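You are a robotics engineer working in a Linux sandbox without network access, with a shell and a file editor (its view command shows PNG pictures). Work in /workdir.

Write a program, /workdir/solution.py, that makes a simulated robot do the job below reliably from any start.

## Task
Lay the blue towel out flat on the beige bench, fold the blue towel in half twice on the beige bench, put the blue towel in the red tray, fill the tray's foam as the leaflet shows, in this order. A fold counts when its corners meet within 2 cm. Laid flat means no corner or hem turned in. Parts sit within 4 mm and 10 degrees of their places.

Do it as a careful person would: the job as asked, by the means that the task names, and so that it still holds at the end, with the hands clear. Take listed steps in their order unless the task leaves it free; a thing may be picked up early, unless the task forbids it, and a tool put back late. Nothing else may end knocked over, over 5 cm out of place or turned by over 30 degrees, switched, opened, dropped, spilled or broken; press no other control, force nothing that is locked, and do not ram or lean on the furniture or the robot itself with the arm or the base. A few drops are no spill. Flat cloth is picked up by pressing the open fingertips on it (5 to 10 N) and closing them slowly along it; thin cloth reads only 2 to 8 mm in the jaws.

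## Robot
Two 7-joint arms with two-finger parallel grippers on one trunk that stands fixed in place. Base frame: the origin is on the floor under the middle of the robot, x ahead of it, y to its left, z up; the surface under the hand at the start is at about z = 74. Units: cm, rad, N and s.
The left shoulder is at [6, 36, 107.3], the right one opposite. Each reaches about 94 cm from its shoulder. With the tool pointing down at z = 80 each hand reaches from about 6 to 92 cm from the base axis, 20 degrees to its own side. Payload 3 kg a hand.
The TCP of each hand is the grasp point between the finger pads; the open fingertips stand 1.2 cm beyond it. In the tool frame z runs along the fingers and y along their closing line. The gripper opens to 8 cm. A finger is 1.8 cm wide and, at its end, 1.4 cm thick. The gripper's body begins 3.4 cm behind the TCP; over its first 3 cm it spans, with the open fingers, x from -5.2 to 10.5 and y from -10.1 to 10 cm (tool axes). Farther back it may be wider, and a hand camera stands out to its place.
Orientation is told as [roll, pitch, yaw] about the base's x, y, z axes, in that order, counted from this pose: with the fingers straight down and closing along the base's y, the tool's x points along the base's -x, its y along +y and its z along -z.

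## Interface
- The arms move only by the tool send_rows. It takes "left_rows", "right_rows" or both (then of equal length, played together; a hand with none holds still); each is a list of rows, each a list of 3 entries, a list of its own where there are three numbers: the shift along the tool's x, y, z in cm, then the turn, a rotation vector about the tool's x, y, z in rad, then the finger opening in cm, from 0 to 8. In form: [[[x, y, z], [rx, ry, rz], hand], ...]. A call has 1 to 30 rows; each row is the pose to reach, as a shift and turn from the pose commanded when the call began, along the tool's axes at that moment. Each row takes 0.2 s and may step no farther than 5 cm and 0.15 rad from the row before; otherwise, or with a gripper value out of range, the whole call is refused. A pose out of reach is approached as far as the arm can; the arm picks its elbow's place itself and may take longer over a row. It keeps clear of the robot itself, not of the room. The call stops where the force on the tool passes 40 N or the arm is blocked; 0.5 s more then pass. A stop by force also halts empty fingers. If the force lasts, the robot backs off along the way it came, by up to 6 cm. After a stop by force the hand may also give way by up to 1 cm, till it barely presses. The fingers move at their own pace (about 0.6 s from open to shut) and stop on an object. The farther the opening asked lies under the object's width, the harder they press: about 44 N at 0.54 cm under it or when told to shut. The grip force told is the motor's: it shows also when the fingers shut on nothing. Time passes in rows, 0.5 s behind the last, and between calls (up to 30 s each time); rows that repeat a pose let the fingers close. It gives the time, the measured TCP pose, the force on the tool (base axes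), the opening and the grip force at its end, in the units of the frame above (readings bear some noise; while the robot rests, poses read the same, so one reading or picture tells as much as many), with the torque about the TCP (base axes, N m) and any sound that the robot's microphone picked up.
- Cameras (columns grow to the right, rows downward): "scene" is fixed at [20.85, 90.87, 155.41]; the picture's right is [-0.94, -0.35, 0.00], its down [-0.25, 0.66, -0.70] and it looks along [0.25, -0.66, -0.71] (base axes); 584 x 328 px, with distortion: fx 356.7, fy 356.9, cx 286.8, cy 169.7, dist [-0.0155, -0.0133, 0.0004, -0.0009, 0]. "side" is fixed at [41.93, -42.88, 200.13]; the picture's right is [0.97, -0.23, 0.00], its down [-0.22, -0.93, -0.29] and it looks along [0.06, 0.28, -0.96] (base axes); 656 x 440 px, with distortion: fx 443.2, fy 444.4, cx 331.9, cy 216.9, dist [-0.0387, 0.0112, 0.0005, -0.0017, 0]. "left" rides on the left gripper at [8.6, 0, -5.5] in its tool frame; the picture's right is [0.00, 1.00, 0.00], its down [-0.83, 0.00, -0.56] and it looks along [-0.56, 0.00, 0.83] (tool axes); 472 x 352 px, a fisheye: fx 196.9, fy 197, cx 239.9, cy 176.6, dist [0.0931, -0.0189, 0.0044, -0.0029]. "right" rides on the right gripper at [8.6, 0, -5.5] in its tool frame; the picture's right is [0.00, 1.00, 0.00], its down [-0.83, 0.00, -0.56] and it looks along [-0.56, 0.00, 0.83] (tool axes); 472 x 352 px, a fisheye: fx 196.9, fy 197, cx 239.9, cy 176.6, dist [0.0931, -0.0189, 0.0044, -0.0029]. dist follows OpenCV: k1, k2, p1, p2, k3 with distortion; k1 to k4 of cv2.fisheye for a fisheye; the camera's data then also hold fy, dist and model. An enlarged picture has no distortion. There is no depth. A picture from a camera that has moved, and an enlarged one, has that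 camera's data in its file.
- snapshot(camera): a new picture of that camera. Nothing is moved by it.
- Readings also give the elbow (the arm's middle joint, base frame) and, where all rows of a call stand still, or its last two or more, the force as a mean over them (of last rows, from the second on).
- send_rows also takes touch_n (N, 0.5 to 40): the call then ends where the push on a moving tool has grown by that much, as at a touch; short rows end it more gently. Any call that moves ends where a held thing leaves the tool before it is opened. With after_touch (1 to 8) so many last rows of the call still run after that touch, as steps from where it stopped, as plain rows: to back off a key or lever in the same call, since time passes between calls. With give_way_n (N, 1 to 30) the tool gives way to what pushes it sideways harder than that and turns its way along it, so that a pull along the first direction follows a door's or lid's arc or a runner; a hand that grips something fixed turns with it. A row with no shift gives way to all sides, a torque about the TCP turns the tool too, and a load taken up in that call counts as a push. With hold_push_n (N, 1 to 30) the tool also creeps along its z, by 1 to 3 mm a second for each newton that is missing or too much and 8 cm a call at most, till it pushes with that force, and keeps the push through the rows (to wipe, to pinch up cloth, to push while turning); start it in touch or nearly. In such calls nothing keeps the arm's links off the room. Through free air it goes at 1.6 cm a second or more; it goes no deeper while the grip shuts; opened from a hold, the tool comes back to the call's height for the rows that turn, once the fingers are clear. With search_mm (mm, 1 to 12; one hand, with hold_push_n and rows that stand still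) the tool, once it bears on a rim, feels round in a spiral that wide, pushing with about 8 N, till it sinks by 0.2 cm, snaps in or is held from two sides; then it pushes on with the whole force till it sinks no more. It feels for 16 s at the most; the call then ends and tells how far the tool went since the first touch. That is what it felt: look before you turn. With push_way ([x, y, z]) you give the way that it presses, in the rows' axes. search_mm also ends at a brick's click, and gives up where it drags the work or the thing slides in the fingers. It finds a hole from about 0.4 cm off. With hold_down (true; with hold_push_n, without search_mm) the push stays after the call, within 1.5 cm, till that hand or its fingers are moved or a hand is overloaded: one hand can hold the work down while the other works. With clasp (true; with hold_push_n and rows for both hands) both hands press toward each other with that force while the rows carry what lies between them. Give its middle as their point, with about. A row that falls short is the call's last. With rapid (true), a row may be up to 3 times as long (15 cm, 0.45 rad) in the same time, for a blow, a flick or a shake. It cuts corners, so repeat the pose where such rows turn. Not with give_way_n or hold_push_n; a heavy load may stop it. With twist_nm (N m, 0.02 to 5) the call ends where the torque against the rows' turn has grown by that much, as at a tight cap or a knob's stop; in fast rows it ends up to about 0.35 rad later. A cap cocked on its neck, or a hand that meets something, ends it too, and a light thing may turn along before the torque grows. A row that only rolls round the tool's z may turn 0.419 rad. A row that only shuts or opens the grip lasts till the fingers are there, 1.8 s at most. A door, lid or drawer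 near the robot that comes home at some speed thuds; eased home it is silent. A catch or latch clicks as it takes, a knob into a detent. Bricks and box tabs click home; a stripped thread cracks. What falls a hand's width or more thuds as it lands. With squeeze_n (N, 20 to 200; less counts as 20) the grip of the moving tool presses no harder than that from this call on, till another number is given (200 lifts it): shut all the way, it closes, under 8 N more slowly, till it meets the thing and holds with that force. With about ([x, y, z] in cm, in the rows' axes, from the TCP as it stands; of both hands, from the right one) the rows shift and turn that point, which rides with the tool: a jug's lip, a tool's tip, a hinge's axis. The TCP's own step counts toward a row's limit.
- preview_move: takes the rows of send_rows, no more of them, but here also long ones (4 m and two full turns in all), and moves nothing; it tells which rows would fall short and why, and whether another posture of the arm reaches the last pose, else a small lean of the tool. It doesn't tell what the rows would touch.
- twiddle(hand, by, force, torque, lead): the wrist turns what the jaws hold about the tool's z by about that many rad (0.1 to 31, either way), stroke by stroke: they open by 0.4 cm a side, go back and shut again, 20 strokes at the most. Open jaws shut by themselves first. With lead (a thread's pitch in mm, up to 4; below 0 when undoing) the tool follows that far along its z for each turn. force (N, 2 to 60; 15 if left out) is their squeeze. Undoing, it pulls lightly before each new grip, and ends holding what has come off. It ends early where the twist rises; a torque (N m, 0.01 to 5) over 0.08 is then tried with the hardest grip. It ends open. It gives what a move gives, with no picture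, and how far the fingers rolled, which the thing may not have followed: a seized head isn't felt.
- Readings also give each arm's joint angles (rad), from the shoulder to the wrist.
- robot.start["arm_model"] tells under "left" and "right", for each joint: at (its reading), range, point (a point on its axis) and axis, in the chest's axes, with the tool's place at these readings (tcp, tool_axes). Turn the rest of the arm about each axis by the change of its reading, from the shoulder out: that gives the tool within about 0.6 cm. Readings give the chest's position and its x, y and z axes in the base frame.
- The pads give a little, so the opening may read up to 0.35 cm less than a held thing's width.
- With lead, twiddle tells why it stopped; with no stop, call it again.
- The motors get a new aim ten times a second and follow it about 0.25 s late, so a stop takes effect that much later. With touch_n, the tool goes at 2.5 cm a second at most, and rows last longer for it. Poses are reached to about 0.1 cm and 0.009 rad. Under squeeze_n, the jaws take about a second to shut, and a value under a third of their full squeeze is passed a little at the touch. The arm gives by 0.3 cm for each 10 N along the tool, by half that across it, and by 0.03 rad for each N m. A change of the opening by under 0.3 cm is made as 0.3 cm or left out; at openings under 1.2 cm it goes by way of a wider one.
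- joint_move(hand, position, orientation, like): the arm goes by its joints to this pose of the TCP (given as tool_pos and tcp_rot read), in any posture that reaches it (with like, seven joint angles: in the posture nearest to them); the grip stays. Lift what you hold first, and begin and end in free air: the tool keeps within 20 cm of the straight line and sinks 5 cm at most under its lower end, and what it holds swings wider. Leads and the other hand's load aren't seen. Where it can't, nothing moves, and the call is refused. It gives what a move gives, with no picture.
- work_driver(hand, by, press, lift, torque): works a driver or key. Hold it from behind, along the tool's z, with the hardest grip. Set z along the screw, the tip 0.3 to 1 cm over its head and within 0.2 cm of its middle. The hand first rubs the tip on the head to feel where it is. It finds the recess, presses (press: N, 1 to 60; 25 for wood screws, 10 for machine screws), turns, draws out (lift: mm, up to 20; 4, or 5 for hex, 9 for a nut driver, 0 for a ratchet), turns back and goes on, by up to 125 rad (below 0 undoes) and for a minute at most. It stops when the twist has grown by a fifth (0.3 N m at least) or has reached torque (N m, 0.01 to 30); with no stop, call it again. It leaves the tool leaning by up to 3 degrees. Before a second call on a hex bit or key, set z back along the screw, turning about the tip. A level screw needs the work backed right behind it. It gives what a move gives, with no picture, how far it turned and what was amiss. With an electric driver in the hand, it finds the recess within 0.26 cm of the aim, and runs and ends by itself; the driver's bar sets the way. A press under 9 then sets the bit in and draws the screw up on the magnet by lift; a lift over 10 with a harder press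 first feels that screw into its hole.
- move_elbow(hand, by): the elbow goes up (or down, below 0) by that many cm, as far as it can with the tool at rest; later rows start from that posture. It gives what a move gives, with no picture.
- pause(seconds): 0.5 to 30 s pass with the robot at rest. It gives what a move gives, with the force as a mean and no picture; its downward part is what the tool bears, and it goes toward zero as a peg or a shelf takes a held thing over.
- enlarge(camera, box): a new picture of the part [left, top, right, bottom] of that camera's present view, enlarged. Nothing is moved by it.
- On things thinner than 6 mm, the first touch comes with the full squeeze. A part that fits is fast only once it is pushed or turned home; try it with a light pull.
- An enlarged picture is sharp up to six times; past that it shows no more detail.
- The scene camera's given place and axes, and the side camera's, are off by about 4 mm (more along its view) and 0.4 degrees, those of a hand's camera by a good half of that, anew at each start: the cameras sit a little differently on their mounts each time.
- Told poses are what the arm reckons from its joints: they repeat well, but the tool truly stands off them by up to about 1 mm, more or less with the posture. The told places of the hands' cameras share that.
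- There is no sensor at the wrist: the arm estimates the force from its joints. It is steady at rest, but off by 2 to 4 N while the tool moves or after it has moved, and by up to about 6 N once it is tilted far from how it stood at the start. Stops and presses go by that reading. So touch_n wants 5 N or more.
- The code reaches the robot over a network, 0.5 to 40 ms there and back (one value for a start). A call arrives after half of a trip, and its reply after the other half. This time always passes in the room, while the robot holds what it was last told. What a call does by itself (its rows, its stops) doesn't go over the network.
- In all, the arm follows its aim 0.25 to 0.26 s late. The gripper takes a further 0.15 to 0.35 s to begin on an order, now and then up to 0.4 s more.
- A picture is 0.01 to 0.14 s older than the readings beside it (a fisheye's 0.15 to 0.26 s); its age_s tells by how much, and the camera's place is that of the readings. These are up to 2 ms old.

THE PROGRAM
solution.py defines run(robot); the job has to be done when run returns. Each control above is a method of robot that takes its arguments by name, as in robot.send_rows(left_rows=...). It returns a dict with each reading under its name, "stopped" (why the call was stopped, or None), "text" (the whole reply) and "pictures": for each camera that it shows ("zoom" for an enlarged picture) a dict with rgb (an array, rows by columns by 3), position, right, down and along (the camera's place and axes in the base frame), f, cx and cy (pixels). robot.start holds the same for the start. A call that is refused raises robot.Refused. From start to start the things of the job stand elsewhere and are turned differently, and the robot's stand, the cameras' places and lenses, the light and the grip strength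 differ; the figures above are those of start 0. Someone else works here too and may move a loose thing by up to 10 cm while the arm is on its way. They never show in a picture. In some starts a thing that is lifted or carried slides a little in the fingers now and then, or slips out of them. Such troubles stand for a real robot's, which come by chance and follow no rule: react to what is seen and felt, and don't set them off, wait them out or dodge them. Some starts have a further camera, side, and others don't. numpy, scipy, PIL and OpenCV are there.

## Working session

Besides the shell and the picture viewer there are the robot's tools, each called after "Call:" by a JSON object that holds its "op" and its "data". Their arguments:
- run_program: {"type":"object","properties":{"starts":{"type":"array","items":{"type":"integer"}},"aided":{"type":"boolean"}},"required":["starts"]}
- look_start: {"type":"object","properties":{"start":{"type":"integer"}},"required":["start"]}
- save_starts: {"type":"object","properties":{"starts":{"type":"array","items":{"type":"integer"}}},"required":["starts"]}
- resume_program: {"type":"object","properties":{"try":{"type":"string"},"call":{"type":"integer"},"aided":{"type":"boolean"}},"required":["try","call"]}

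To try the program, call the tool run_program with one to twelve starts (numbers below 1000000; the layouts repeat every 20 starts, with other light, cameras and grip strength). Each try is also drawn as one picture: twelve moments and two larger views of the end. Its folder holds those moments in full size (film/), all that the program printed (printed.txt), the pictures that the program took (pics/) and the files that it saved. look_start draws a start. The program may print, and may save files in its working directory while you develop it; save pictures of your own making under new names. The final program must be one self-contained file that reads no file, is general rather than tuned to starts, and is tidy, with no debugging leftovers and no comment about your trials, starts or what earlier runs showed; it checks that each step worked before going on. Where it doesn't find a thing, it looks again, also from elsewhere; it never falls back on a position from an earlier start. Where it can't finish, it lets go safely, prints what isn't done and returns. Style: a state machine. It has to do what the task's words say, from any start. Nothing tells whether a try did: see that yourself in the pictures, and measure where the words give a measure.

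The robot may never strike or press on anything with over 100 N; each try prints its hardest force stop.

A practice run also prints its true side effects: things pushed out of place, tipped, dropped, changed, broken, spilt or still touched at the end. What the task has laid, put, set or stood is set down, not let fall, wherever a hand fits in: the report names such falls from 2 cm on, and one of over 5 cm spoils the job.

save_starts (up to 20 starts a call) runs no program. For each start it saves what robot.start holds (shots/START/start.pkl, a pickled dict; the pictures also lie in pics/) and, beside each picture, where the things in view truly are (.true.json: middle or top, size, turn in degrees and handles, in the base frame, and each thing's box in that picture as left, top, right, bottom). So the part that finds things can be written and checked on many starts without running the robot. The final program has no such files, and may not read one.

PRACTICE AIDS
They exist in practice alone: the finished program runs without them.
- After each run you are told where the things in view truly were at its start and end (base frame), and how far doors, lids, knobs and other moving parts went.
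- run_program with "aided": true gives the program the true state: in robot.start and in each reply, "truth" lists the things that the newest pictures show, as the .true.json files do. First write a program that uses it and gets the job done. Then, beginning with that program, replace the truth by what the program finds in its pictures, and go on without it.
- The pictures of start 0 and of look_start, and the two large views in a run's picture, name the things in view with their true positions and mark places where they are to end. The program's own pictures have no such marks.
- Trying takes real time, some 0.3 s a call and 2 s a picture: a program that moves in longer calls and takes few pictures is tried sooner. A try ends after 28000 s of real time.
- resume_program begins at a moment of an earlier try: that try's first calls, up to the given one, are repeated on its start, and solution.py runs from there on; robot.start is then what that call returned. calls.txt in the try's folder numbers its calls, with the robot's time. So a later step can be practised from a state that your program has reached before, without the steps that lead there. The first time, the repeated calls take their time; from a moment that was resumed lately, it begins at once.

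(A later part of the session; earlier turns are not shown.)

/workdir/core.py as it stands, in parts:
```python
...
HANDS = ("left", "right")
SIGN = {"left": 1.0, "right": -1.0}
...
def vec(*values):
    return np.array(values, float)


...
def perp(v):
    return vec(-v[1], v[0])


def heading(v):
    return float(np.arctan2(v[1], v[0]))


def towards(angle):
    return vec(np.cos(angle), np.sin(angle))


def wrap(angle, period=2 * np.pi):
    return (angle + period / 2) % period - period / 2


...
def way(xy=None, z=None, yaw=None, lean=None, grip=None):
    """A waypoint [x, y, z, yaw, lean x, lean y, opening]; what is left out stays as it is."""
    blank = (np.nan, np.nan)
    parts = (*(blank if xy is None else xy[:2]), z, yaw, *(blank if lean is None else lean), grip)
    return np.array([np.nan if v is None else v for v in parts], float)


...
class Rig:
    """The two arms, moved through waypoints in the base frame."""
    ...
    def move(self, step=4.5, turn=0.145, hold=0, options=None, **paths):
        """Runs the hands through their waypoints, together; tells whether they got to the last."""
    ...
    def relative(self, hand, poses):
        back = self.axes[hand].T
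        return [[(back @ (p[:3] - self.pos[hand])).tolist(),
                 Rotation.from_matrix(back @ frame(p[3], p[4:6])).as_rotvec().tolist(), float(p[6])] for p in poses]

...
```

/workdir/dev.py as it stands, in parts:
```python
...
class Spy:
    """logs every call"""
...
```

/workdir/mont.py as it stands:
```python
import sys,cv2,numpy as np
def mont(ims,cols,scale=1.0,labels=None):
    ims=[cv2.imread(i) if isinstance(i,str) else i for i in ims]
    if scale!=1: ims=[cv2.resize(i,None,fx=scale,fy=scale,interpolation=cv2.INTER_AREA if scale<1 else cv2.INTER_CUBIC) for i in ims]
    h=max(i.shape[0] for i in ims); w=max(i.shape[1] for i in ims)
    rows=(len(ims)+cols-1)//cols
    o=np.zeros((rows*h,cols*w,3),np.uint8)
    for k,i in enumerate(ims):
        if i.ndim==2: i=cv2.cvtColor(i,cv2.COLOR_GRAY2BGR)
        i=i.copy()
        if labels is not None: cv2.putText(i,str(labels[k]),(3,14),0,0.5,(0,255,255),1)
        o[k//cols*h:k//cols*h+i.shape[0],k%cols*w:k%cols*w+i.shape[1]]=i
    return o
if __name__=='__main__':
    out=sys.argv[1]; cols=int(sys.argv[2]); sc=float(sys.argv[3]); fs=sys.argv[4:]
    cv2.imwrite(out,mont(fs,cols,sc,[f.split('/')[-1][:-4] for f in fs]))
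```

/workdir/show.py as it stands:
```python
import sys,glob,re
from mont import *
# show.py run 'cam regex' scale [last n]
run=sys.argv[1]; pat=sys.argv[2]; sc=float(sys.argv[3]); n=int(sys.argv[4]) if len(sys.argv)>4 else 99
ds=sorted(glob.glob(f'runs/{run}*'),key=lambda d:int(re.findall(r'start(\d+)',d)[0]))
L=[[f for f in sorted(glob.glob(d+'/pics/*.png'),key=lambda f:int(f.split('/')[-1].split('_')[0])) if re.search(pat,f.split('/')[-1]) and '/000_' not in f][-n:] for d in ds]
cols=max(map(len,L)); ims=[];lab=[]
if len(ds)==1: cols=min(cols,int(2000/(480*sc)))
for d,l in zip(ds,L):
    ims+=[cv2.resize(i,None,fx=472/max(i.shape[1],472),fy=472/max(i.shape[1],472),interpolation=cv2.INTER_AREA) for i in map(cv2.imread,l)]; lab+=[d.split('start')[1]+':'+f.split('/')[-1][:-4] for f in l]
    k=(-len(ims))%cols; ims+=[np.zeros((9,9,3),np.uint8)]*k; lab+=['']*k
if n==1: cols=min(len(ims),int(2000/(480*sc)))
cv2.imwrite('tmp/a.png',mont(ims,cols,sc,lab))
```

```bash
cd /workdir; for s in 13 33 53 73 93 113; do echo == $s; grep -v '^\[heap' runs/012_start$s/log.txt | cut -c1-150; done; python3 show.py 012 zoom 0.55 7
```

```text
== 13
{'zl': 75.3, 'f': 'side', 't0': 0, 't1': 0, 'z': 76.8, 'f2': 'perp'}
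   pressed [(75.34, 3.6), (75.41, 4.5)]  !!5 stopped in row 4 (right hand): the held thing left the tool
 shut [(1.18, 75.35), (1.22, 75.43)] again [0.29, 0.19] lifted [0.29, 0.19]
   W 29.4 f 9.9
[laid] #19 t35/100 (35.5 39.0 0.8) (34.3 6.4 0.1) (5.6 3.7 1.6) (5.4 37.9 0.3) 0.93 top 1.7
[flat] #22 t41/109 (35.5 39.0 0.9) (34.3 6.4 0.1) (3.8 4.1 0.1) (5.3 37.3 0.1) 0.97 top 1.7
   pressed [(75.37, 5.2), (75.37, 6.4)] shut [(0.82, 75.44), (0.24, 75.47)]  !!26 stopped in row 1 (right hand):  limit at 40 N
 again [0.67, 0.24] lifted [0.19, 0.24]
W 26.490000000000002
   W 28.3 f 10.3
[up] #37 t58/163 (26.2 37.2 0.2) (27.4 3.8 0.1) (3.0 6.1 16.7) (2.5 34.7 15.3) 0.7 top 18.4
[down] #39 t62/173 (26.3 37.2 0.1) (27.4 3.8 0.1) (24.9 6.6 1.6) (23.4 35.1 0.4) 0.43 top 3.2
[fold1] #43 t67/182 (26.3 37.2 0.1) (27.4 3.8 0.1) (25.4 4.1 0.3) (23.5 34.9 0.4) 0.44 top 2.1
strip [13.1   2.91] [30.24 37.6 ]
   pressed [(75.44, 8.5)] shut [(0.24, 75.43)] lifted [0.24]
[up2] #49 t80/226 (26.1 36.9 0.1) (27.0 17.4 0.3) (26.8 28.8 6.8) (23.3 34.3 0.4) 0.3 top 14.2
[down2] #51 t82/235 (26.1 36.9 0.1) (25.9 20.7 1.9) (28.5 31.7 1.2) (24.8 34.9 0.9) 0.24 top 5.4
[fold2] #54 t86/244 (26.1 36.9 0.1) (26.0 20.1 1.2) (28.8 31.5 0.8) (24.9 34.9 0.8) 0.25 top 4.0
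== 33
{'zl': 75.6, 'f': 'side', 't0': 0, 't1': 0.45, 'z': 76.8, 'f2': 'par'}
   pressed [(75.39, 3.3), (75.39, 4.0)] shut [(0.71, 75.36), (0.25, 75.36)] again [0.71, 0.25] lifted [0.25, 0.25]
   W 27.6 f 9.1
[laid] #16 t36/107 (34.0 38.0 1.2) (35.8 4.9 0.1) (5.4 5.3 0.4) (4.9 37.2 0.3) 0.9 top 2.4
[flat] #19 t42/119 (35.0 38.3 0.7) (35.5 4.9 0.1) (2.8 4.9 0.4) (4.0 37.0 0.1) 0.95 top 1.9
  !!21 stopped in row 4 (right hand):  limit at 40 N
   pressed [(75.5, 1.3), (75.37, 5.1)] shut [(0.19, 75.47), (0.27, 75.44)] lifted [0.19, 0.27]
W 24.509999999999998
   W 28.1 f 1.9
[up] #36 t61/174 (25.0 38.2 0.1) (27.3 5.1 0.1) (2.4 6.3 17.1) (2.9 35.1 16.1) 0.68 top 18.3
[down] #38 t65/185 (25.0 38.3 0.1) (27.2 5.1 0.1) (24.2 7.9 2.2) (22.2 36.6 1.1) 0.39 top 3.3
[fold1] #42 t70/197 (25.0 38.3 0.1) (27.2 5.0 0.1) (24.8 6.0 0.7) (20.9 36.0 0.4) 0.4 top 3.2
strip [14.4   3.87] [29.2  37.85]
   pressed [(75.53, 11.8)] shut [(0.25, 75.61)] lifted [0.25]
[up2] #48 t82/233 (25.0 38.2 0.1) (28.3 21.3 0.1) (20.6 17.2 10.8) (20.8 35.8 0.4) 0.25 top 15.8
[down2] #50 t85/243 (25.0 38.2 0.1) (28.1 23.6 0.1) (22.4 33.7 5.5) (20.8 35.8 0.4) 0.23 top 5.5
  !!52 right hand: row 2 (row 2: the arm would meet the other arm; short by 3.6 cm and 0.0 rad)
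ABORT move
== 53
{'zl': 75.3, 'f': 'perp', 't0': 0, 't1': 0, 'z': 79, 'f2': 'perp'}
   pressed [(75.39, 6.8), (75.45, 6.3)] shut [(0.25, 75.42), (0.23, 75.43)] lifted [0.25, 0.23]
   W 27.6 f 10.1
[laid] #15 t29/90 (35.6 37.7 0.4) (35.8 4.4 0.1) (5.4 5.1 0.8) (5.0 37.1 0.1) 0.92 top 1.8
[flat] #18 t35/100 (35.3 37.9 0.4) (35.6 4.4 0.1) (3.0 4.8 1.8) (3.8 37.1 0.1) 0.97 top 1.8
   pressed [(75.39, 7.7), (75.39, 8.6)] shut [(0.76, 75.39), (0.74, 75.41)] again [0.76, 0.74] lifted [0.25, 0.25]
W 28.990000000000002
   W 30.8 f 11.7
[up] #33 t60/165 (25.5 37.2 0.2) (26.2 3.9 0.1) (4.4 2.5 16.5) (4.4 36.6 16.8) 0.65 top 18.5
[down] #35 t62/173 (25.5 37.2 0.2) (26.2 3.9 0.1) (22.5 3.0 3.4) (21.9 37.2 3.8) 0.47 top 5.4
[fold1] #39 t69/183 (25.5 37.2 0.1) (26.2 3.9 0.1) (22.6 3.7 0.5) (21.9 37.5 0.4) 0.47 top 1.8
strip [10.4   3.35] [25.99 37.9 ]
   pressed [(75.49, 16.8)] shut [(0.81, 75.52)] again [0.81] lifted [0.25]
[up2] #46 t81/220 (24.8 36.7 0.1) (28.1 15.2 0.5) (21.9 18.2 14.4) (22.0 35.2 0.7) 0.32 top 14.4
[down2] #48 t83/230 (24.8 36.7 0.1) (26.3 18.7 0.2) (20.1 31.2 4.5) (23.4 35.2 0.6) 0.25 top 4.7
[fold2] #51 t87/240 (24.8 36.7 0.1) (26.4 18.7 0.2) (20.8 38.9 0.1) (23.3 35.3 0.8) 0.27 top 3.6
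== 73
{'zl': 75.6, 'f': 'side2', 't0': 0, 't1': 0.3, 'z': 77.5, 'f2': 'par'}
   pressed [(75.37, 6.9), (75.42, 2.8)] shut [(0.25, 75.37), (0.21, 75.39)] lifted [0.25, 0.19]
   W 27.0 f 10.2
[laid] #14 t28/86 (35.0 37.3 0.1) (34.8 3.7 0.1) (6.3 5.7 0.1) (5.3 37.2 0.4) 0.9 top 2.0
[flat] #17 t34/98 (34.8 37.4 0.1) (34.6 3.7 0.1) (6.5 5.3 0.1) (4.6 37.2 0.1) 0.94 top 2.1
   pressed [(75.39, 13.0), (75.45, 10.2)] shut [(0.26, 75.36), (0.25, 75.47)] lifted [0.26, 0.25]
W 21.259999999999998
   W 21.3 f 15.8
[up] #28 t48/144 (24.5 36.7 0.3) (24.8 3.2 0.1) (1.9 9.4 15.6) (2.1 30.0 15.6) 0.64 top 18.4
[down] #30 t51/155 (24.6 36.7 0.2) (24.9 3.2 0.1) (20.8 8.5 2.1) (19.4 30.1 2.6) 0.38 top 5.0
[fold1] #34 t56/167 (24.6 36.7 0.1) (24.8 3.2 0.1) (20.9 7.0 0.8) (19.3 30.8 0.3) 0.39 top 2.9
strip [13.6   2.95] [28.6  36.33]
   pressed [(75.55, 9.7)] shut [(0.21, 75.55)] lifted [0.2]
[up2] #40 t70/209 (24.6 36.6 0.1) (28.2 14.8 0.1) (20.6 24.3 10.0) (19.4 30.3 0.3) 0.27 top 16.2
[down2] #42 t73/223 (24.6 36.6 0.1) (27.0 19.6 0.1) (21.1 36.7 0.6) (19.4 30.8 0.3) 0.23 top 5.1
  !!44 right hand: row 2 (row 2: the arm would meet the other arm; short by 3.9 cm and 0.0 rad)
ABORT move
== 93
{'zl': 75.3, 'f': 'diag', 't0': 0, 't1': 0, 'z': 78, 'f2': 'perp'}
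   pressed [(75.36, 3.0), (75.4, 5.9)] shut [(0.26, 75.36), (0.2, 75.4)] lifted [0.26, 0.2]
   W 27.6 f 7.9
[laid] #15 t36/109 (33.6 38.3 2.2) (34.2 6.6 0.1) (5.6 4.1 1.6) (5.2 37.2 0.3) 0.92 top 3.3
  !!16 stopped in row 5 (right hand):  limit at 40 N
[flat] #18 t41/119 (33.8 38.4 2.1) (34.2 6.6 0.1) (4.1 4.0 0.1) (4.4 37.1 0.1) 0.94 top 3.1
   pressed [(75.38, 4.1), (75.39, 15.5)]  !!21 stopped in row 3 (right hand):  limit at 40 N
 shut [(2.09, 75.41), (3.43, 75.45)] again [0.0, 0.22] lifted [0.0, 0.22]
ABORT miss
== 113
{'zl': 75.6, 'f': 'perp', 't0': 0, 't1': 0.3, 'z': 81, 'f2': 'par'}
   pressed [(75.38, 6.6), (75.45, 6.3)]  !!5 stopped in row 3 (right hand): the held thing left the tool
 shut [(1.98, 75.41), (1.14, 75.55)] again [0.27, 0.3] lifted [0.27, 0.3]
   W 28.8 f 7.0
[laid] #18 t34/102 (35.8 38.3 0.4) (34.3 6.4 0.1) (5.4 4.2 0.1) (5.3 37.6 0.4) 0.93 top 2.2
[flat] #21 t40/112 (35.5 38.2 0.5) (34.0 6.3 0.1) (2.8 4.6 0.1) (4.8 37.5 0.1) 0.99 top 1.7
   pressed [(75.39, 5.7), (75.41, 9.4)] shut [(1.2, 75.37), (0.24, 75.43)] again [1.2, 0.24] lifted [1.2, 0.24]
W 29.07
   W 30.3 f 8.9
[up] #35 t60/168 (24.2 38.1 0.1) (23.9 6.4 0.1) (4.2 3.1 16.7) (4.3 36.0 16.6) 0.63 top 18.9
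[down] #37 t62/176 (24.4 38.2 0.1) (22.8 6.5 0.1) (19.3 5.5 5.8) (19.2 38.3 5.7) 0.46 top 8.1
[fold1] #41 t70/188 (24.4 38.2 0.1) (22.8 6.5 0.1) (17.6 6.6 0.4) (19.4 39.4 0.4) 0.46 top 3.1
strip [9.5  4.85] [24.89 40.14]
   pressed [(75.59, 10.3)] shut [(0.42, 75.6)] lifted [0.18]
[up2] #47 t88/240 (24.4 38.2 0.1) (22.8 6.5 0.1) (17.1 22.4 15.2) (19.3 39.1 0.3) 0.41 top 16.1
[down2] #49 t91/250 (24.4 38.2 0.1) (26.5 10.0 2.1) (17.2 37.6 3.2) (19.3 39.1 0.3) 0.33 top 5.2
  !!51 right hand: row 2 (row 2: the arm would meet the other arm; short by 3.8 cm and 0.0 rad)
ABORT move
```

View /workdir/tmp/a.png

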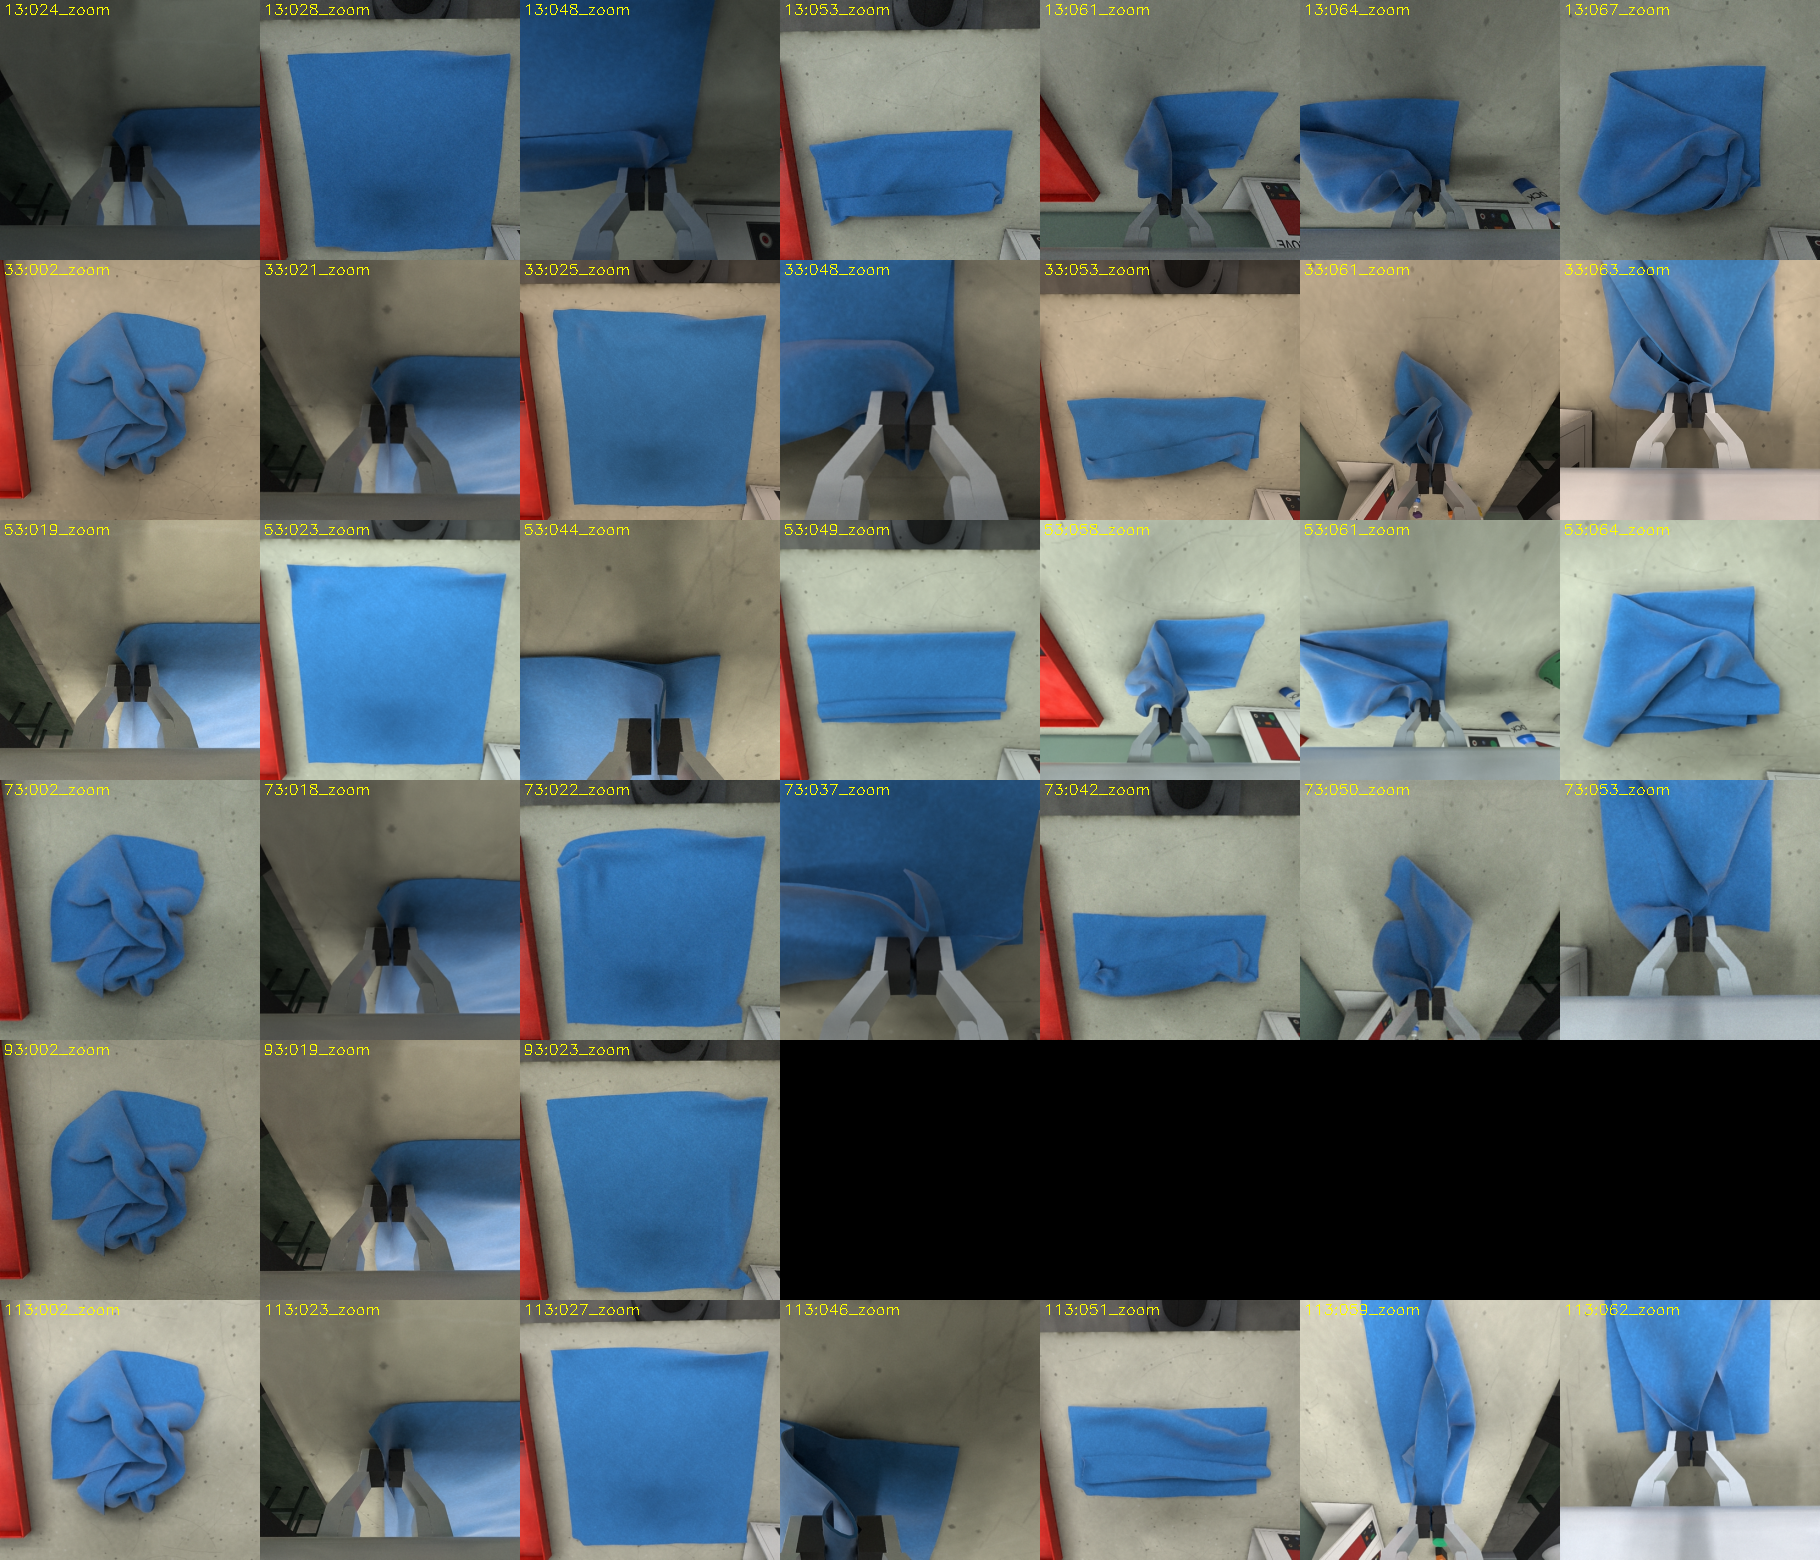

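```bash
cd /workdir; cat > solution.py <<'E'
import sys,re
sys.path.insert(0,'/workdir')
from core import *
from dev import Spy
def run(robot):
    r=Spy(robot); b=Rig(r); edge,ty=r.edge,r.ty; first=True
    for c in(vec(edge+10,ty+6),vec(edge+10,ty+30)):
      b.move(**{h:way(c+vec(8,SIGN[h]*18),100,-SIGN[h]*np.pi/2,(0,0)) for h in HANDS})
      print('centre',c)
      for lean in(0,.15,.3):
        out=[]
        for th in(-90,-60,-45,-30,0,30,45,60,90):
            d=towards(np.pi/2-np.radians(th))
            def pose(h,W,z,dd=d):
                o=dd*SIGN[h]; yaw=wrap(heading(-o)+SIGN[h]*np.pi/2)-SIGN[h]*np.pi/2
                return way(c+o*W/2+vec(1,0)*max(0,(W-14)/2*abs(dd[0])),z,yaw,perp(o)*lean,4)
            Ws=list(range(28,8,-1))
            kw={h+'_rows':b.relative(h,[pose(h,34,90),pose(h,32,76)]+[pose(h,W,76) for W in Ws]) for h in HANDS}
            t=r.preview_move(**kw)['text']
            if first and 'short' in t: print(t); first=False
            m=[int(x) for x in re.findall(r'row (\d+):',t)]
            out.append('%d:%s'%(th,([34,32]+Ws)[min(m)-1] if m else 'ok')+('' if 'other arm' in t or not m else '*'))
        print(' lean',lean,*out)
E
```

```text
(no output)
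```

Call:
{"op": "run_program", "data": {"starts": [13,18], "aided": true}}

```text
start 13: the program ran to its end; ended at 5 s after 56 calls; force stops 0; side effects: none; picture: runs/013_start13/film.png
truly, at the start (base frame, cm): blue towel middle [61.5, -11.7, 75.9], its own corners [[65.2, -10.1, 74.1], [70.9, -15.6, 75.6], [65.6, -23.0, 75.1], [52.7, -3.4, 74.1]], 31% lying open; beige bench top [59.7, -7.0, 74.0], turned -90.0 degrees; red tray top [63.0, -39.0, 74.4], turned -90.0 degrees; grease tin middle [50.2, 22.5, 75.8], turned 7.0 degrees; oil bottle middle [42.0, 32.1, 78.3], turned -12.0 degrees; threadlock bottle middle [61.6, 21.7, 77.5], turned 20.0 degrees; bit case middle [49.5, 34.5, 76.1], turned -66.0 degrees; earplug case middle [62.0, 33.5, 76.0], turned 24.0 degrees; air coupling middle [41.5, 38.9, 76.1], turned 105.0 degrees; leaflet middle [75.8, 31.4, 88.3], turned -94.0 degrees; red tray middle [56.5, -39.0, 75.5], turned -90.0 degrees
truly, at the end (base frame, cm): blue towel middle [61.5, -11.7, 75.9], its own corners [[65.2, -10.1, 74.1], [70.9, -15.6, 75.6], [65.6, -23.0, 75.1], [52.7, -3.4, 74.1]], 31% lying open; beige bench top [59.7, -7.0, 74.0], turned -90.0 degrees; red tray top [63.0, -39.0, 74.4], turned -90.0 degrees; grease tin middle [50.2, 22.5, 75.8], turned 7.0 degrees; oil bottle middle [42.0, 32.1, 78.3], turned -12.0 degrees; threadlock bottle middle [61.6, 21.7, 77.5], turned 20.0 degrees; bit case middle [49.5, 34.5, 76.1], turned -66.0 degrees; earplug case middle [62.0, 33.5, 76.0], turned 24.0 degrees; air coupling middle [41.5, 38.9, 76.1], turned 105.0 degrees; leaflet middle [75.8, 31.4, 88.3], turned -94.0 degrees; red tray middle [56.5, -39.0, 75.5], turned -90.0 degrees

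start 18: the program ran to its end; ended at 5 s after 56 calls; force stops 0; side effects: none; picture: runs/013_start18/film.png
truly, at the start (base frame, cm): blue towel middle [56.2, 10.2, 75.9], its own corners [[58.0, 13.7, 74.1], [65.6, 10.5, 74.1], [64.9, 1.8, 75.0], [44.5, 12.8, 74.1]], 31% lying open; beige bench top [49.7, 13.0, 74.0], turned -90.0 degrees; red tray top [53.0, -19.0, 74.4], turned -90.0 degrees; grease tin middle [40.0, 40.3, 75.8], turned -160.0 degrees; oil bottle middle [32.1, 32.5, 78.3], turned -145.0 degrees; threadlock bottle middle [41.5, 29.6, 77.5], turned -128.0 degrees; bit case middle [37.6, 50.3, 76.1], turned 25.0 degrees; earplug case middle [47.3, 24.6, 76.0], turned 139.0 degrees; air coupling middle [55.1, 56.3, 76.1], turned -89.0 degrees; leaflet middle [66.9, 47.7, 88.3], turned -91.0 degrees; red tray middle [46.5, -19.0, 75.5], turned -90.0 degrees
truly, at the end (base frame, cm): blue towel middle [56.2, 10.2, 75.9], its own corners [[58.0, 13.7, 74.1], [65.6, 10.5, 74.1], [64.9, 1.8, 75.0], [44.5, 12.8, 74.1]], 31% lying open; beige bench top [49.7, 13.0, 74.0], turned -90.0 degrees; red tray top [53.0, -19.0, 74.4], turned -90.0 degrees; grease tin middle [40.0, 40.3, 75.8], turned -160.0 degrees; oil bottle middle [32.1, 32.5, 78.3], turned -145.0 degrees; threadlock bottle middle [41.5, 29.6, 77.5], turned -128.0 degrees; bit case middle [37.6, 50.3, 76.1], turned 25.0 degrees; earplug case middle [47.3, 24.6, 76.0], turned 139.0 degrees; air coupling middle [55.1, 56.3, 76.1], turned -89.0 degrees; leaflet middle [66.9, 47.7, 88.3], turned -91.0 degrees; red tray middle [46.5, -19.0, 75.5], turned -90.0 degrees
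```

```bash
cd /workdir; cat runs/013_start*/log.txt | cut -c1-600
```

```text
centre [ 45.95 -21.5 ]
left hand would fall short: row 18 (row 18: the arm would meet the other arm; short by 0.5 cm and 0.0 rad; another posture of the arm reaches the last pose)
right hand would fall short: row 13, 14, 15, 16, 17, 18 (row 13: the arm would meet the other arm; short by 1.0 cm and 0.0 rad; another posture of the arm reaches the last pose)
 lean 0 -90:18 -60:ok -45:ok -30:ok 0:ok 30:ok 45:ok 60:ok 90:34
 lean 0.15 -90:ok -60:ok -45:ok -30:15 0:14 30:ok 45:ok 60:34* 90:34*
 lean 0.3 -90:ok -60:ok -45:ok -30:ok 0:ok 30:ok 45:ok 60:34* 90:34*
centre [45.95  2.5 ]
 lean 0 -90:17 -60:ok -45:13 -30:ok 0:ok 30:ok 45:ok 60:ok 90:18
 lean 0.15 -90:ok -60:13 -45:ok -30:ok 0:ok 30:ok 45:ok 60:ok 90:ok
 lean 0.3 -90:34* -60:ok -45:ok -30:ok 0:ok 30:ok 45:ok 60:ok 90:ok
centre [35.95 -1.5 ]
 lean 0 -90:ok -60:ok -45:ok -30:ok 0:ok 30:ok 45:ok 60:ok 90:ok
 lean 0.15 -90:ok -60:ok -45:ok -30:ok 0:ok 30:ok 45:ok 60:ok 90:ok
 lean 0.3 -90:ok -60:ok -45:ok -30:ok 0:ok 30:ok 45:ok 60:ok 90:ok
centre [35.95 22.5 ]
left hand would fall short: row 18 (row 18: the arm would meet the other arm; short by 0.5 cm and 0.0 rad; another posture of the arm reaches the last pose)
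right hand would fall short: row 1, 2, 16, 17, 18 (row 1: the arm is stretched; short by 1.0 cm and 0.052 rad; another posture of the arm reaches the last pose)
 lean 0 -90:34 -60:34* -45:34* -30:ok 0:ok 30:ok 45:ok 60:ok 90:17
 lean 0.15 -90:34* -60:34* -45:34* -30:34* 0:ok 30:ok 45:ok 60:ok 90:ok
 lean 0.3 -90:34* -60:34* -45:34* -30:34* 0:ok 30:ok 45:ok 60:ok 90:ok
```

```bash
cd /workdir; ls; cat core.py
```

```text
__pycache__
core.py
data
dev.py
kin.py
lib.py
mont.py
pics
runs
shots
show.py
solution.py
start0
t_corner.py
tmp
import cv2
import numpy as np
from scipy.ndimage import gaussian_filter1d
from scipy.spatial.transform import Rotation

HANDS = ("left", "right")
SIGN = {"left": 1.0, "right": -1.0}
SHOULDER = {"left": np.array([6.0, 36.0, 107.3]), "right": np.array([6.0, -36.0, 107.3])}
DOWN = np.diag([-1.0, 1.0, -1.0])
BENCH_Z = 74.0


class Setback(Exception):
    """A step did not come off; the state machine decides how to go on."""


def vec(*values):
    return np.array(values, float)


def norm(v):
    return np.linalg.norm(v, axis=-1)


def unit(v):
    return np.asarray(v, float) / (norm(v)[..., None] + 1e-12)


def perp(v):
    return vec(-v[1], v[0])


def heading(v):
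    return float(np.arctan2(v[1], v[0]))


def towards(angle):
    return vec(np.cos(angle), np.sin(angle))


def wrap(angle, period=2 * np.pi):
    return (angle + period / 2) % period - period / 2


def frame(yaw, lean=(0.0, 0.0)):
    """Tool axes: fingers down, turned by yaw, then leant by a level rotation vector."""
    turn = Rotation.from_rotvec([lean[0], lean[1], 0]) * Rotation.from_rotvec([0, 0, yaw])
    return turn.as_matrix() @ DOWN


def way(xy=None, z=None, yaw=None, lean=None, grip=None):
    """A waypoint [x, y, z, yaw, lean x, lean y, opening]; what is left out stays as it is."""
    blank = (np.nan, np.nan)
    parts = (*(blank if xy is None else xy[:2]), z, yaw, *(blank if lean is None else lean), grip)
    return np.array([np.nan if v is None else v for v in parts], float)


def project(cam, points):
    """Pixels of base-frame points in a picture."""
    d = np.asarray(points, float) - cam["position"]
    x, y, z = d @ cam["right"], d @ cam["down"], d @ cam["along"]
    k = cam.get("dist")
    if cam.get("model") == "fisheye":
        r = np.hypot(x, y) + 1e-9
        t = np.arctan2(r, z)
        scale = t * np.polyval([k[3], k[2], k[1], k[0], 1], t * t) / r
        u, v = x * scale, y * scale
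    else:
        z = np.maximum(z, 1e-3)
        u, v = x / z, y / z
        if k is not None:
            r2 = np.minimum(u * u + v * v, 2.0)
            s = np.polyval([k[4], k[1], k[0], 1], r2)
            u, v = (u * s + 2 * k[2] * u * v + k[3] * (r2 + 2 * u * u),
                    v * s + k[2] * (r2 + 2 * v * v) + 2 * k[3] * u * v)
    return np.stack([cam["f"] * u + cam["cx"], cam.get("fy", cam["f"]) * v + cam["cy"]], -1)


class TopView:
    """A picture redrawn as a map of a level plane: columns run along x, rows along y."""

    def __init__(self, cam, centre, half, z=BENCH_Z, res=0.1):
        half = np.broadcast_to(half, 2)
        self.origin, self.res = np.asarray(centre[:2], float) - half, res
        self.x, self.y = np.meshgrid(*(o + np.arange(0, 2 * h, res) for o, h in zip(self.origin, half)))
        uv = project(cam, np.stack([self.x, self.y, np.full_like(self.x, z)], -1)).astype(np.float32)
        rows, cols = cam["rgb"].shape[:2]
        self.seen = (uv[..., 0] > 0) & (uv[..., 0] < cols - 1) & (uv[..., 1] > 0) & (uv[..., 1] < rows - 1)
        smooth = cv2.GaussianBlur(cam["rgb"].astype(np.float32), (0, 0), 0.8)
        self.rgb = cv2.remap(smooth, uv[..., 0], uv[..., 1], cv2.INTER_LINEAR)

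    def place(self, pixels):
        return self.origin + np.asarray(pixels, float) * self.res


class Rig:
    """The two arms, moved through waypoints in the base frame."""

    def __init__(self, robot):
        self.robot = robot
        self.pos, self.axes, self.pose, self.width, self.force, self.joints = {}, {}, {}, {}, {}, {}
        self.grip = {h: min(8.0, round(robot.start[h + "_gripper_width"], 1)) for h in HANDS}
        self.take(robot.start)
        self.mount = {}
        for h in HANDS:
            cam, back = dict(robot.start["pictures"][h]), self.axes[h].T
            cam["position"] = back @ (cam["position"] - self.pos[h])
            cam.update({k: back @ cam[k] for k in ("right", "down", "along")})
            self.mount[h] = cam

    def take(self, reply):
        self.reply = reply
        for h in HANDS:
            self.pos[h] = vec(*reply[h + "_tool_pos"])
            self.axes[h] = Rotation.from_euler("xyz", reply[h + "_tcp_rot"]).as_matrix() @ DOWN
            self.width[h] = reply[h + "_gripper_width"]
            self.force[h] = vec(*reply.get(h + "_mean force", reply[h + "_ft_force"]))
            self.joints[h] = vec(*reply[h + "_joint angles"])
            along = self.axes[h][:, 2]
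            lean = unit(vec(along[1], -along[0])) * np.arccos(np.clip(-along[2], -1, 1))
            yaw = heading((frame(0, lean) @ DOWN).T @ self.axes[h] @ DOWN[:, 0] )
            rough = self.bearing(h, self.pos[h]) + SIGN[h] * self.joints[h][6]
            self.pose[h] = vec(*self.pos[h], rough + wrap(yaw - rough), *lean, self.grip[h])
        return reply

    @staticmethod
    def bearing(hand, xy):
        return heading(np.asarray(xy)[:2] - SHOULDER[hand][:2])

    def move(self, step=4.5, turn=0.145, hold=0, options=None, **paths):
        """Runs the hands through their waypoints, together; tells whether they got to the last."""
        paths = {h: list(np.atleast_2d(w)) for h, w in paths.items()}
        now = {h: self.pose[h] for h in paths}
        rows = {h: [] for h in paths}
        for i in range(max(map(len, paths.values()))):
            aim = {h: w[min(i, len(w) - 1)] for h, w in paths.items()}
            aim = {h: np.where(np.isnan(aim[h]), now[h], aim[h]) for h in paths}
            count = 1
            for h in paths:
                d = aim[h] - now[h]
                count = max(count, norm(d[:3]) / step, np.hypot(d[3], norm(d[4:6])) / turn + 0.05)
            for h in paths:
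                line = np.linspace(now[h], aim[h], int(np.ceil(count)) + 1)[1:]
                line[:, 6] = aim[h][6]
                rows[h].extend(line)
            now = aim
        for h in paths:
            rows[h] += [now[h]] * hold
        for first in range(0, len(rows[h]), 30):
            part = {h: rows[h][first:first + 30] for h in paths}
            reply = self.robot.send_rows(**{h + "_rows": self.relative(h, part[h]) for h in paths}, **(options or {}))
            self.grip.update({h: part[h][-1][6] for h in paths})
            self.take(reply)
            if reply["stopped"] or any(not self.near(h, part[h][-1]) for h in paths):
                return False
        return True

    def near(self, hand, pose):
        return norm(self.pos[hand] - pose[:3]) < 0.8 and norm(self.pose[hand][3:6] - pose[3:6]) < 0.06

    def relative(self, hand, poses):
        back = self.axes[hand].T
        return [[(back @ (p[:3] - self.pos[hand])).tolist(),
                 Rotation.from_matrix(back @ frame(p[3], p[4:6])).as_rotvec().tolist(), float(p[6])] for p in poses]

    def fingers(self, options=None, **openings):
        """Rows that only work the grippers."""
        rows = {h + "_rows": [[[0, 0, 0], [0, 0, 0], float(g)] for g in np.atleast_1d(gs)] for h, gs in openings.items()}
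        reply = self.robot.send_rows(**rows, **(options or {}))
        self.grip.update({h: float(np.atleast_1d(gs)[-1]) for h, gs in openings.items()})
        return self.take(reply)

    def camera(self, hand):
        cam, axes = dict(self.mount[hand]), self.axes[hand]
        cam["position"] = self.pos[hand] + axes @ cam["position"]
        cam.update({k: axes @ cam[k] for k in ("right", "down", "along")})
        return cam

    def shoot(self, hand, centre, half, z=BENCH_Z):
        """An enlarged picture of a patch of a level plane, from a hand's camera."""
        hx, hy = np.broadcast_to(half, 2)
        patch = [[centre[0] + i * hx, centre[1] + j * hy, z] for i in (-1, 0, 1) for j in (-1, 0, 1)]
        cam = self.camera(hand)
        uv, size = project(cam, patch), np.array(cam["rgb"].shape[1::-1])
        low = np.clip(uv.min(0), 0, size - 20)
        high = np.clip(uv.max(0), low + 20, size)
        return self.robot.enlarge(camera=hand, box=[int(v) for v in (*low, *high)])["pictures"]["zoom"]

    def overhead(self, hand, xy, height, pitch=0.3):
        """The waypoint that puts a hand's camera over xy."""
        p = vec(xy[0], xy[1], height) - frame(0, (0, pitch)) @ self.mount[hand]["position"]
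        return way(p, p[2], 0, (0, pitch))


def blueness(rgb):
    return (rgb[..., 2] - rgb[..., 0]) / (rgb[..., 2] + rgb[..., 0] + 10)


def outline(view):
    """The rim of the largest blue patch, anticlockwise, in steps of 0.2 cm."""
    mask = ((blueness(view.rgb) > 0.2) & view.seen).astype(np.uint8)
    rims = cv2.findContours(mask, cv2.RETR_EXTERNAL, cv2.CHAIN_APPROX_NONE)[0]
    if not rims or max(map(cv2.contourArea, rims)) * view.res ** 2 < 8:
        return None
    rim = view.place(max(rims, key=cv2.contourArea)[:, 0])
    if cv2.contourArea(rim.astype(np.float32), True) < 0:
        rim = rim[::-1]
    rim = gaussian_filter1d(rim, 1.5, axis=0, mode="wrap")
    rim = np.vstack([rim, rim[:1]])
    run = np.r_[0, np.cumsum(norm(np.diff(rim, axis=0)))]
    even = np.arange(0, run[-1], 0.2)
    return np.stack([np.interp(even, run, rim[:, k]) for k in (0, 1)], 1)


def bends(rim, span):
    a, b = rim - np.roll(rim, span, 0), np.roll(rim, -span, 0) - rim
    return np.arctan2(a[:, 0] * b[:, 1] - a[:, 1] * b[:, 0], (a * b).sum(1))


def tips(rim):
    sharp = bends(rim, 5)
    return [i for i in range(len(rim)) if sharp[i] > 0.5 and sharp[i] == sharp.take(range(i - 6, i + 7), mode="wrap").max()]


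def hems(rim):
    """Stretches of the rim that may be a whole hem, best first: (score, first index, last index)."""
    sharp, wide = bends(rim, 5), bends(rim, 12)
    found = []
    for i in tips(rim):
        for j in tips(rim):
            count = (j - i) % len(rim)
            if 110 < count < 190:
                between = sharp.take(range(i + 8, i + count - 7), mode="wrap")
                rough = (np.maximum(-between - 0.2, 0) + np.maximum(between - 0.6, 0)).sum()
                score = sum(min(wide[k], 1.5) + 0.5 * min(sharp[k], 1.3) for k in (i, j))
                found.append((score - 0.2 * abs(count * 0.2 - 32) - 0.2 * rough, i, j))
    return sorted(found, reverse=True)
```

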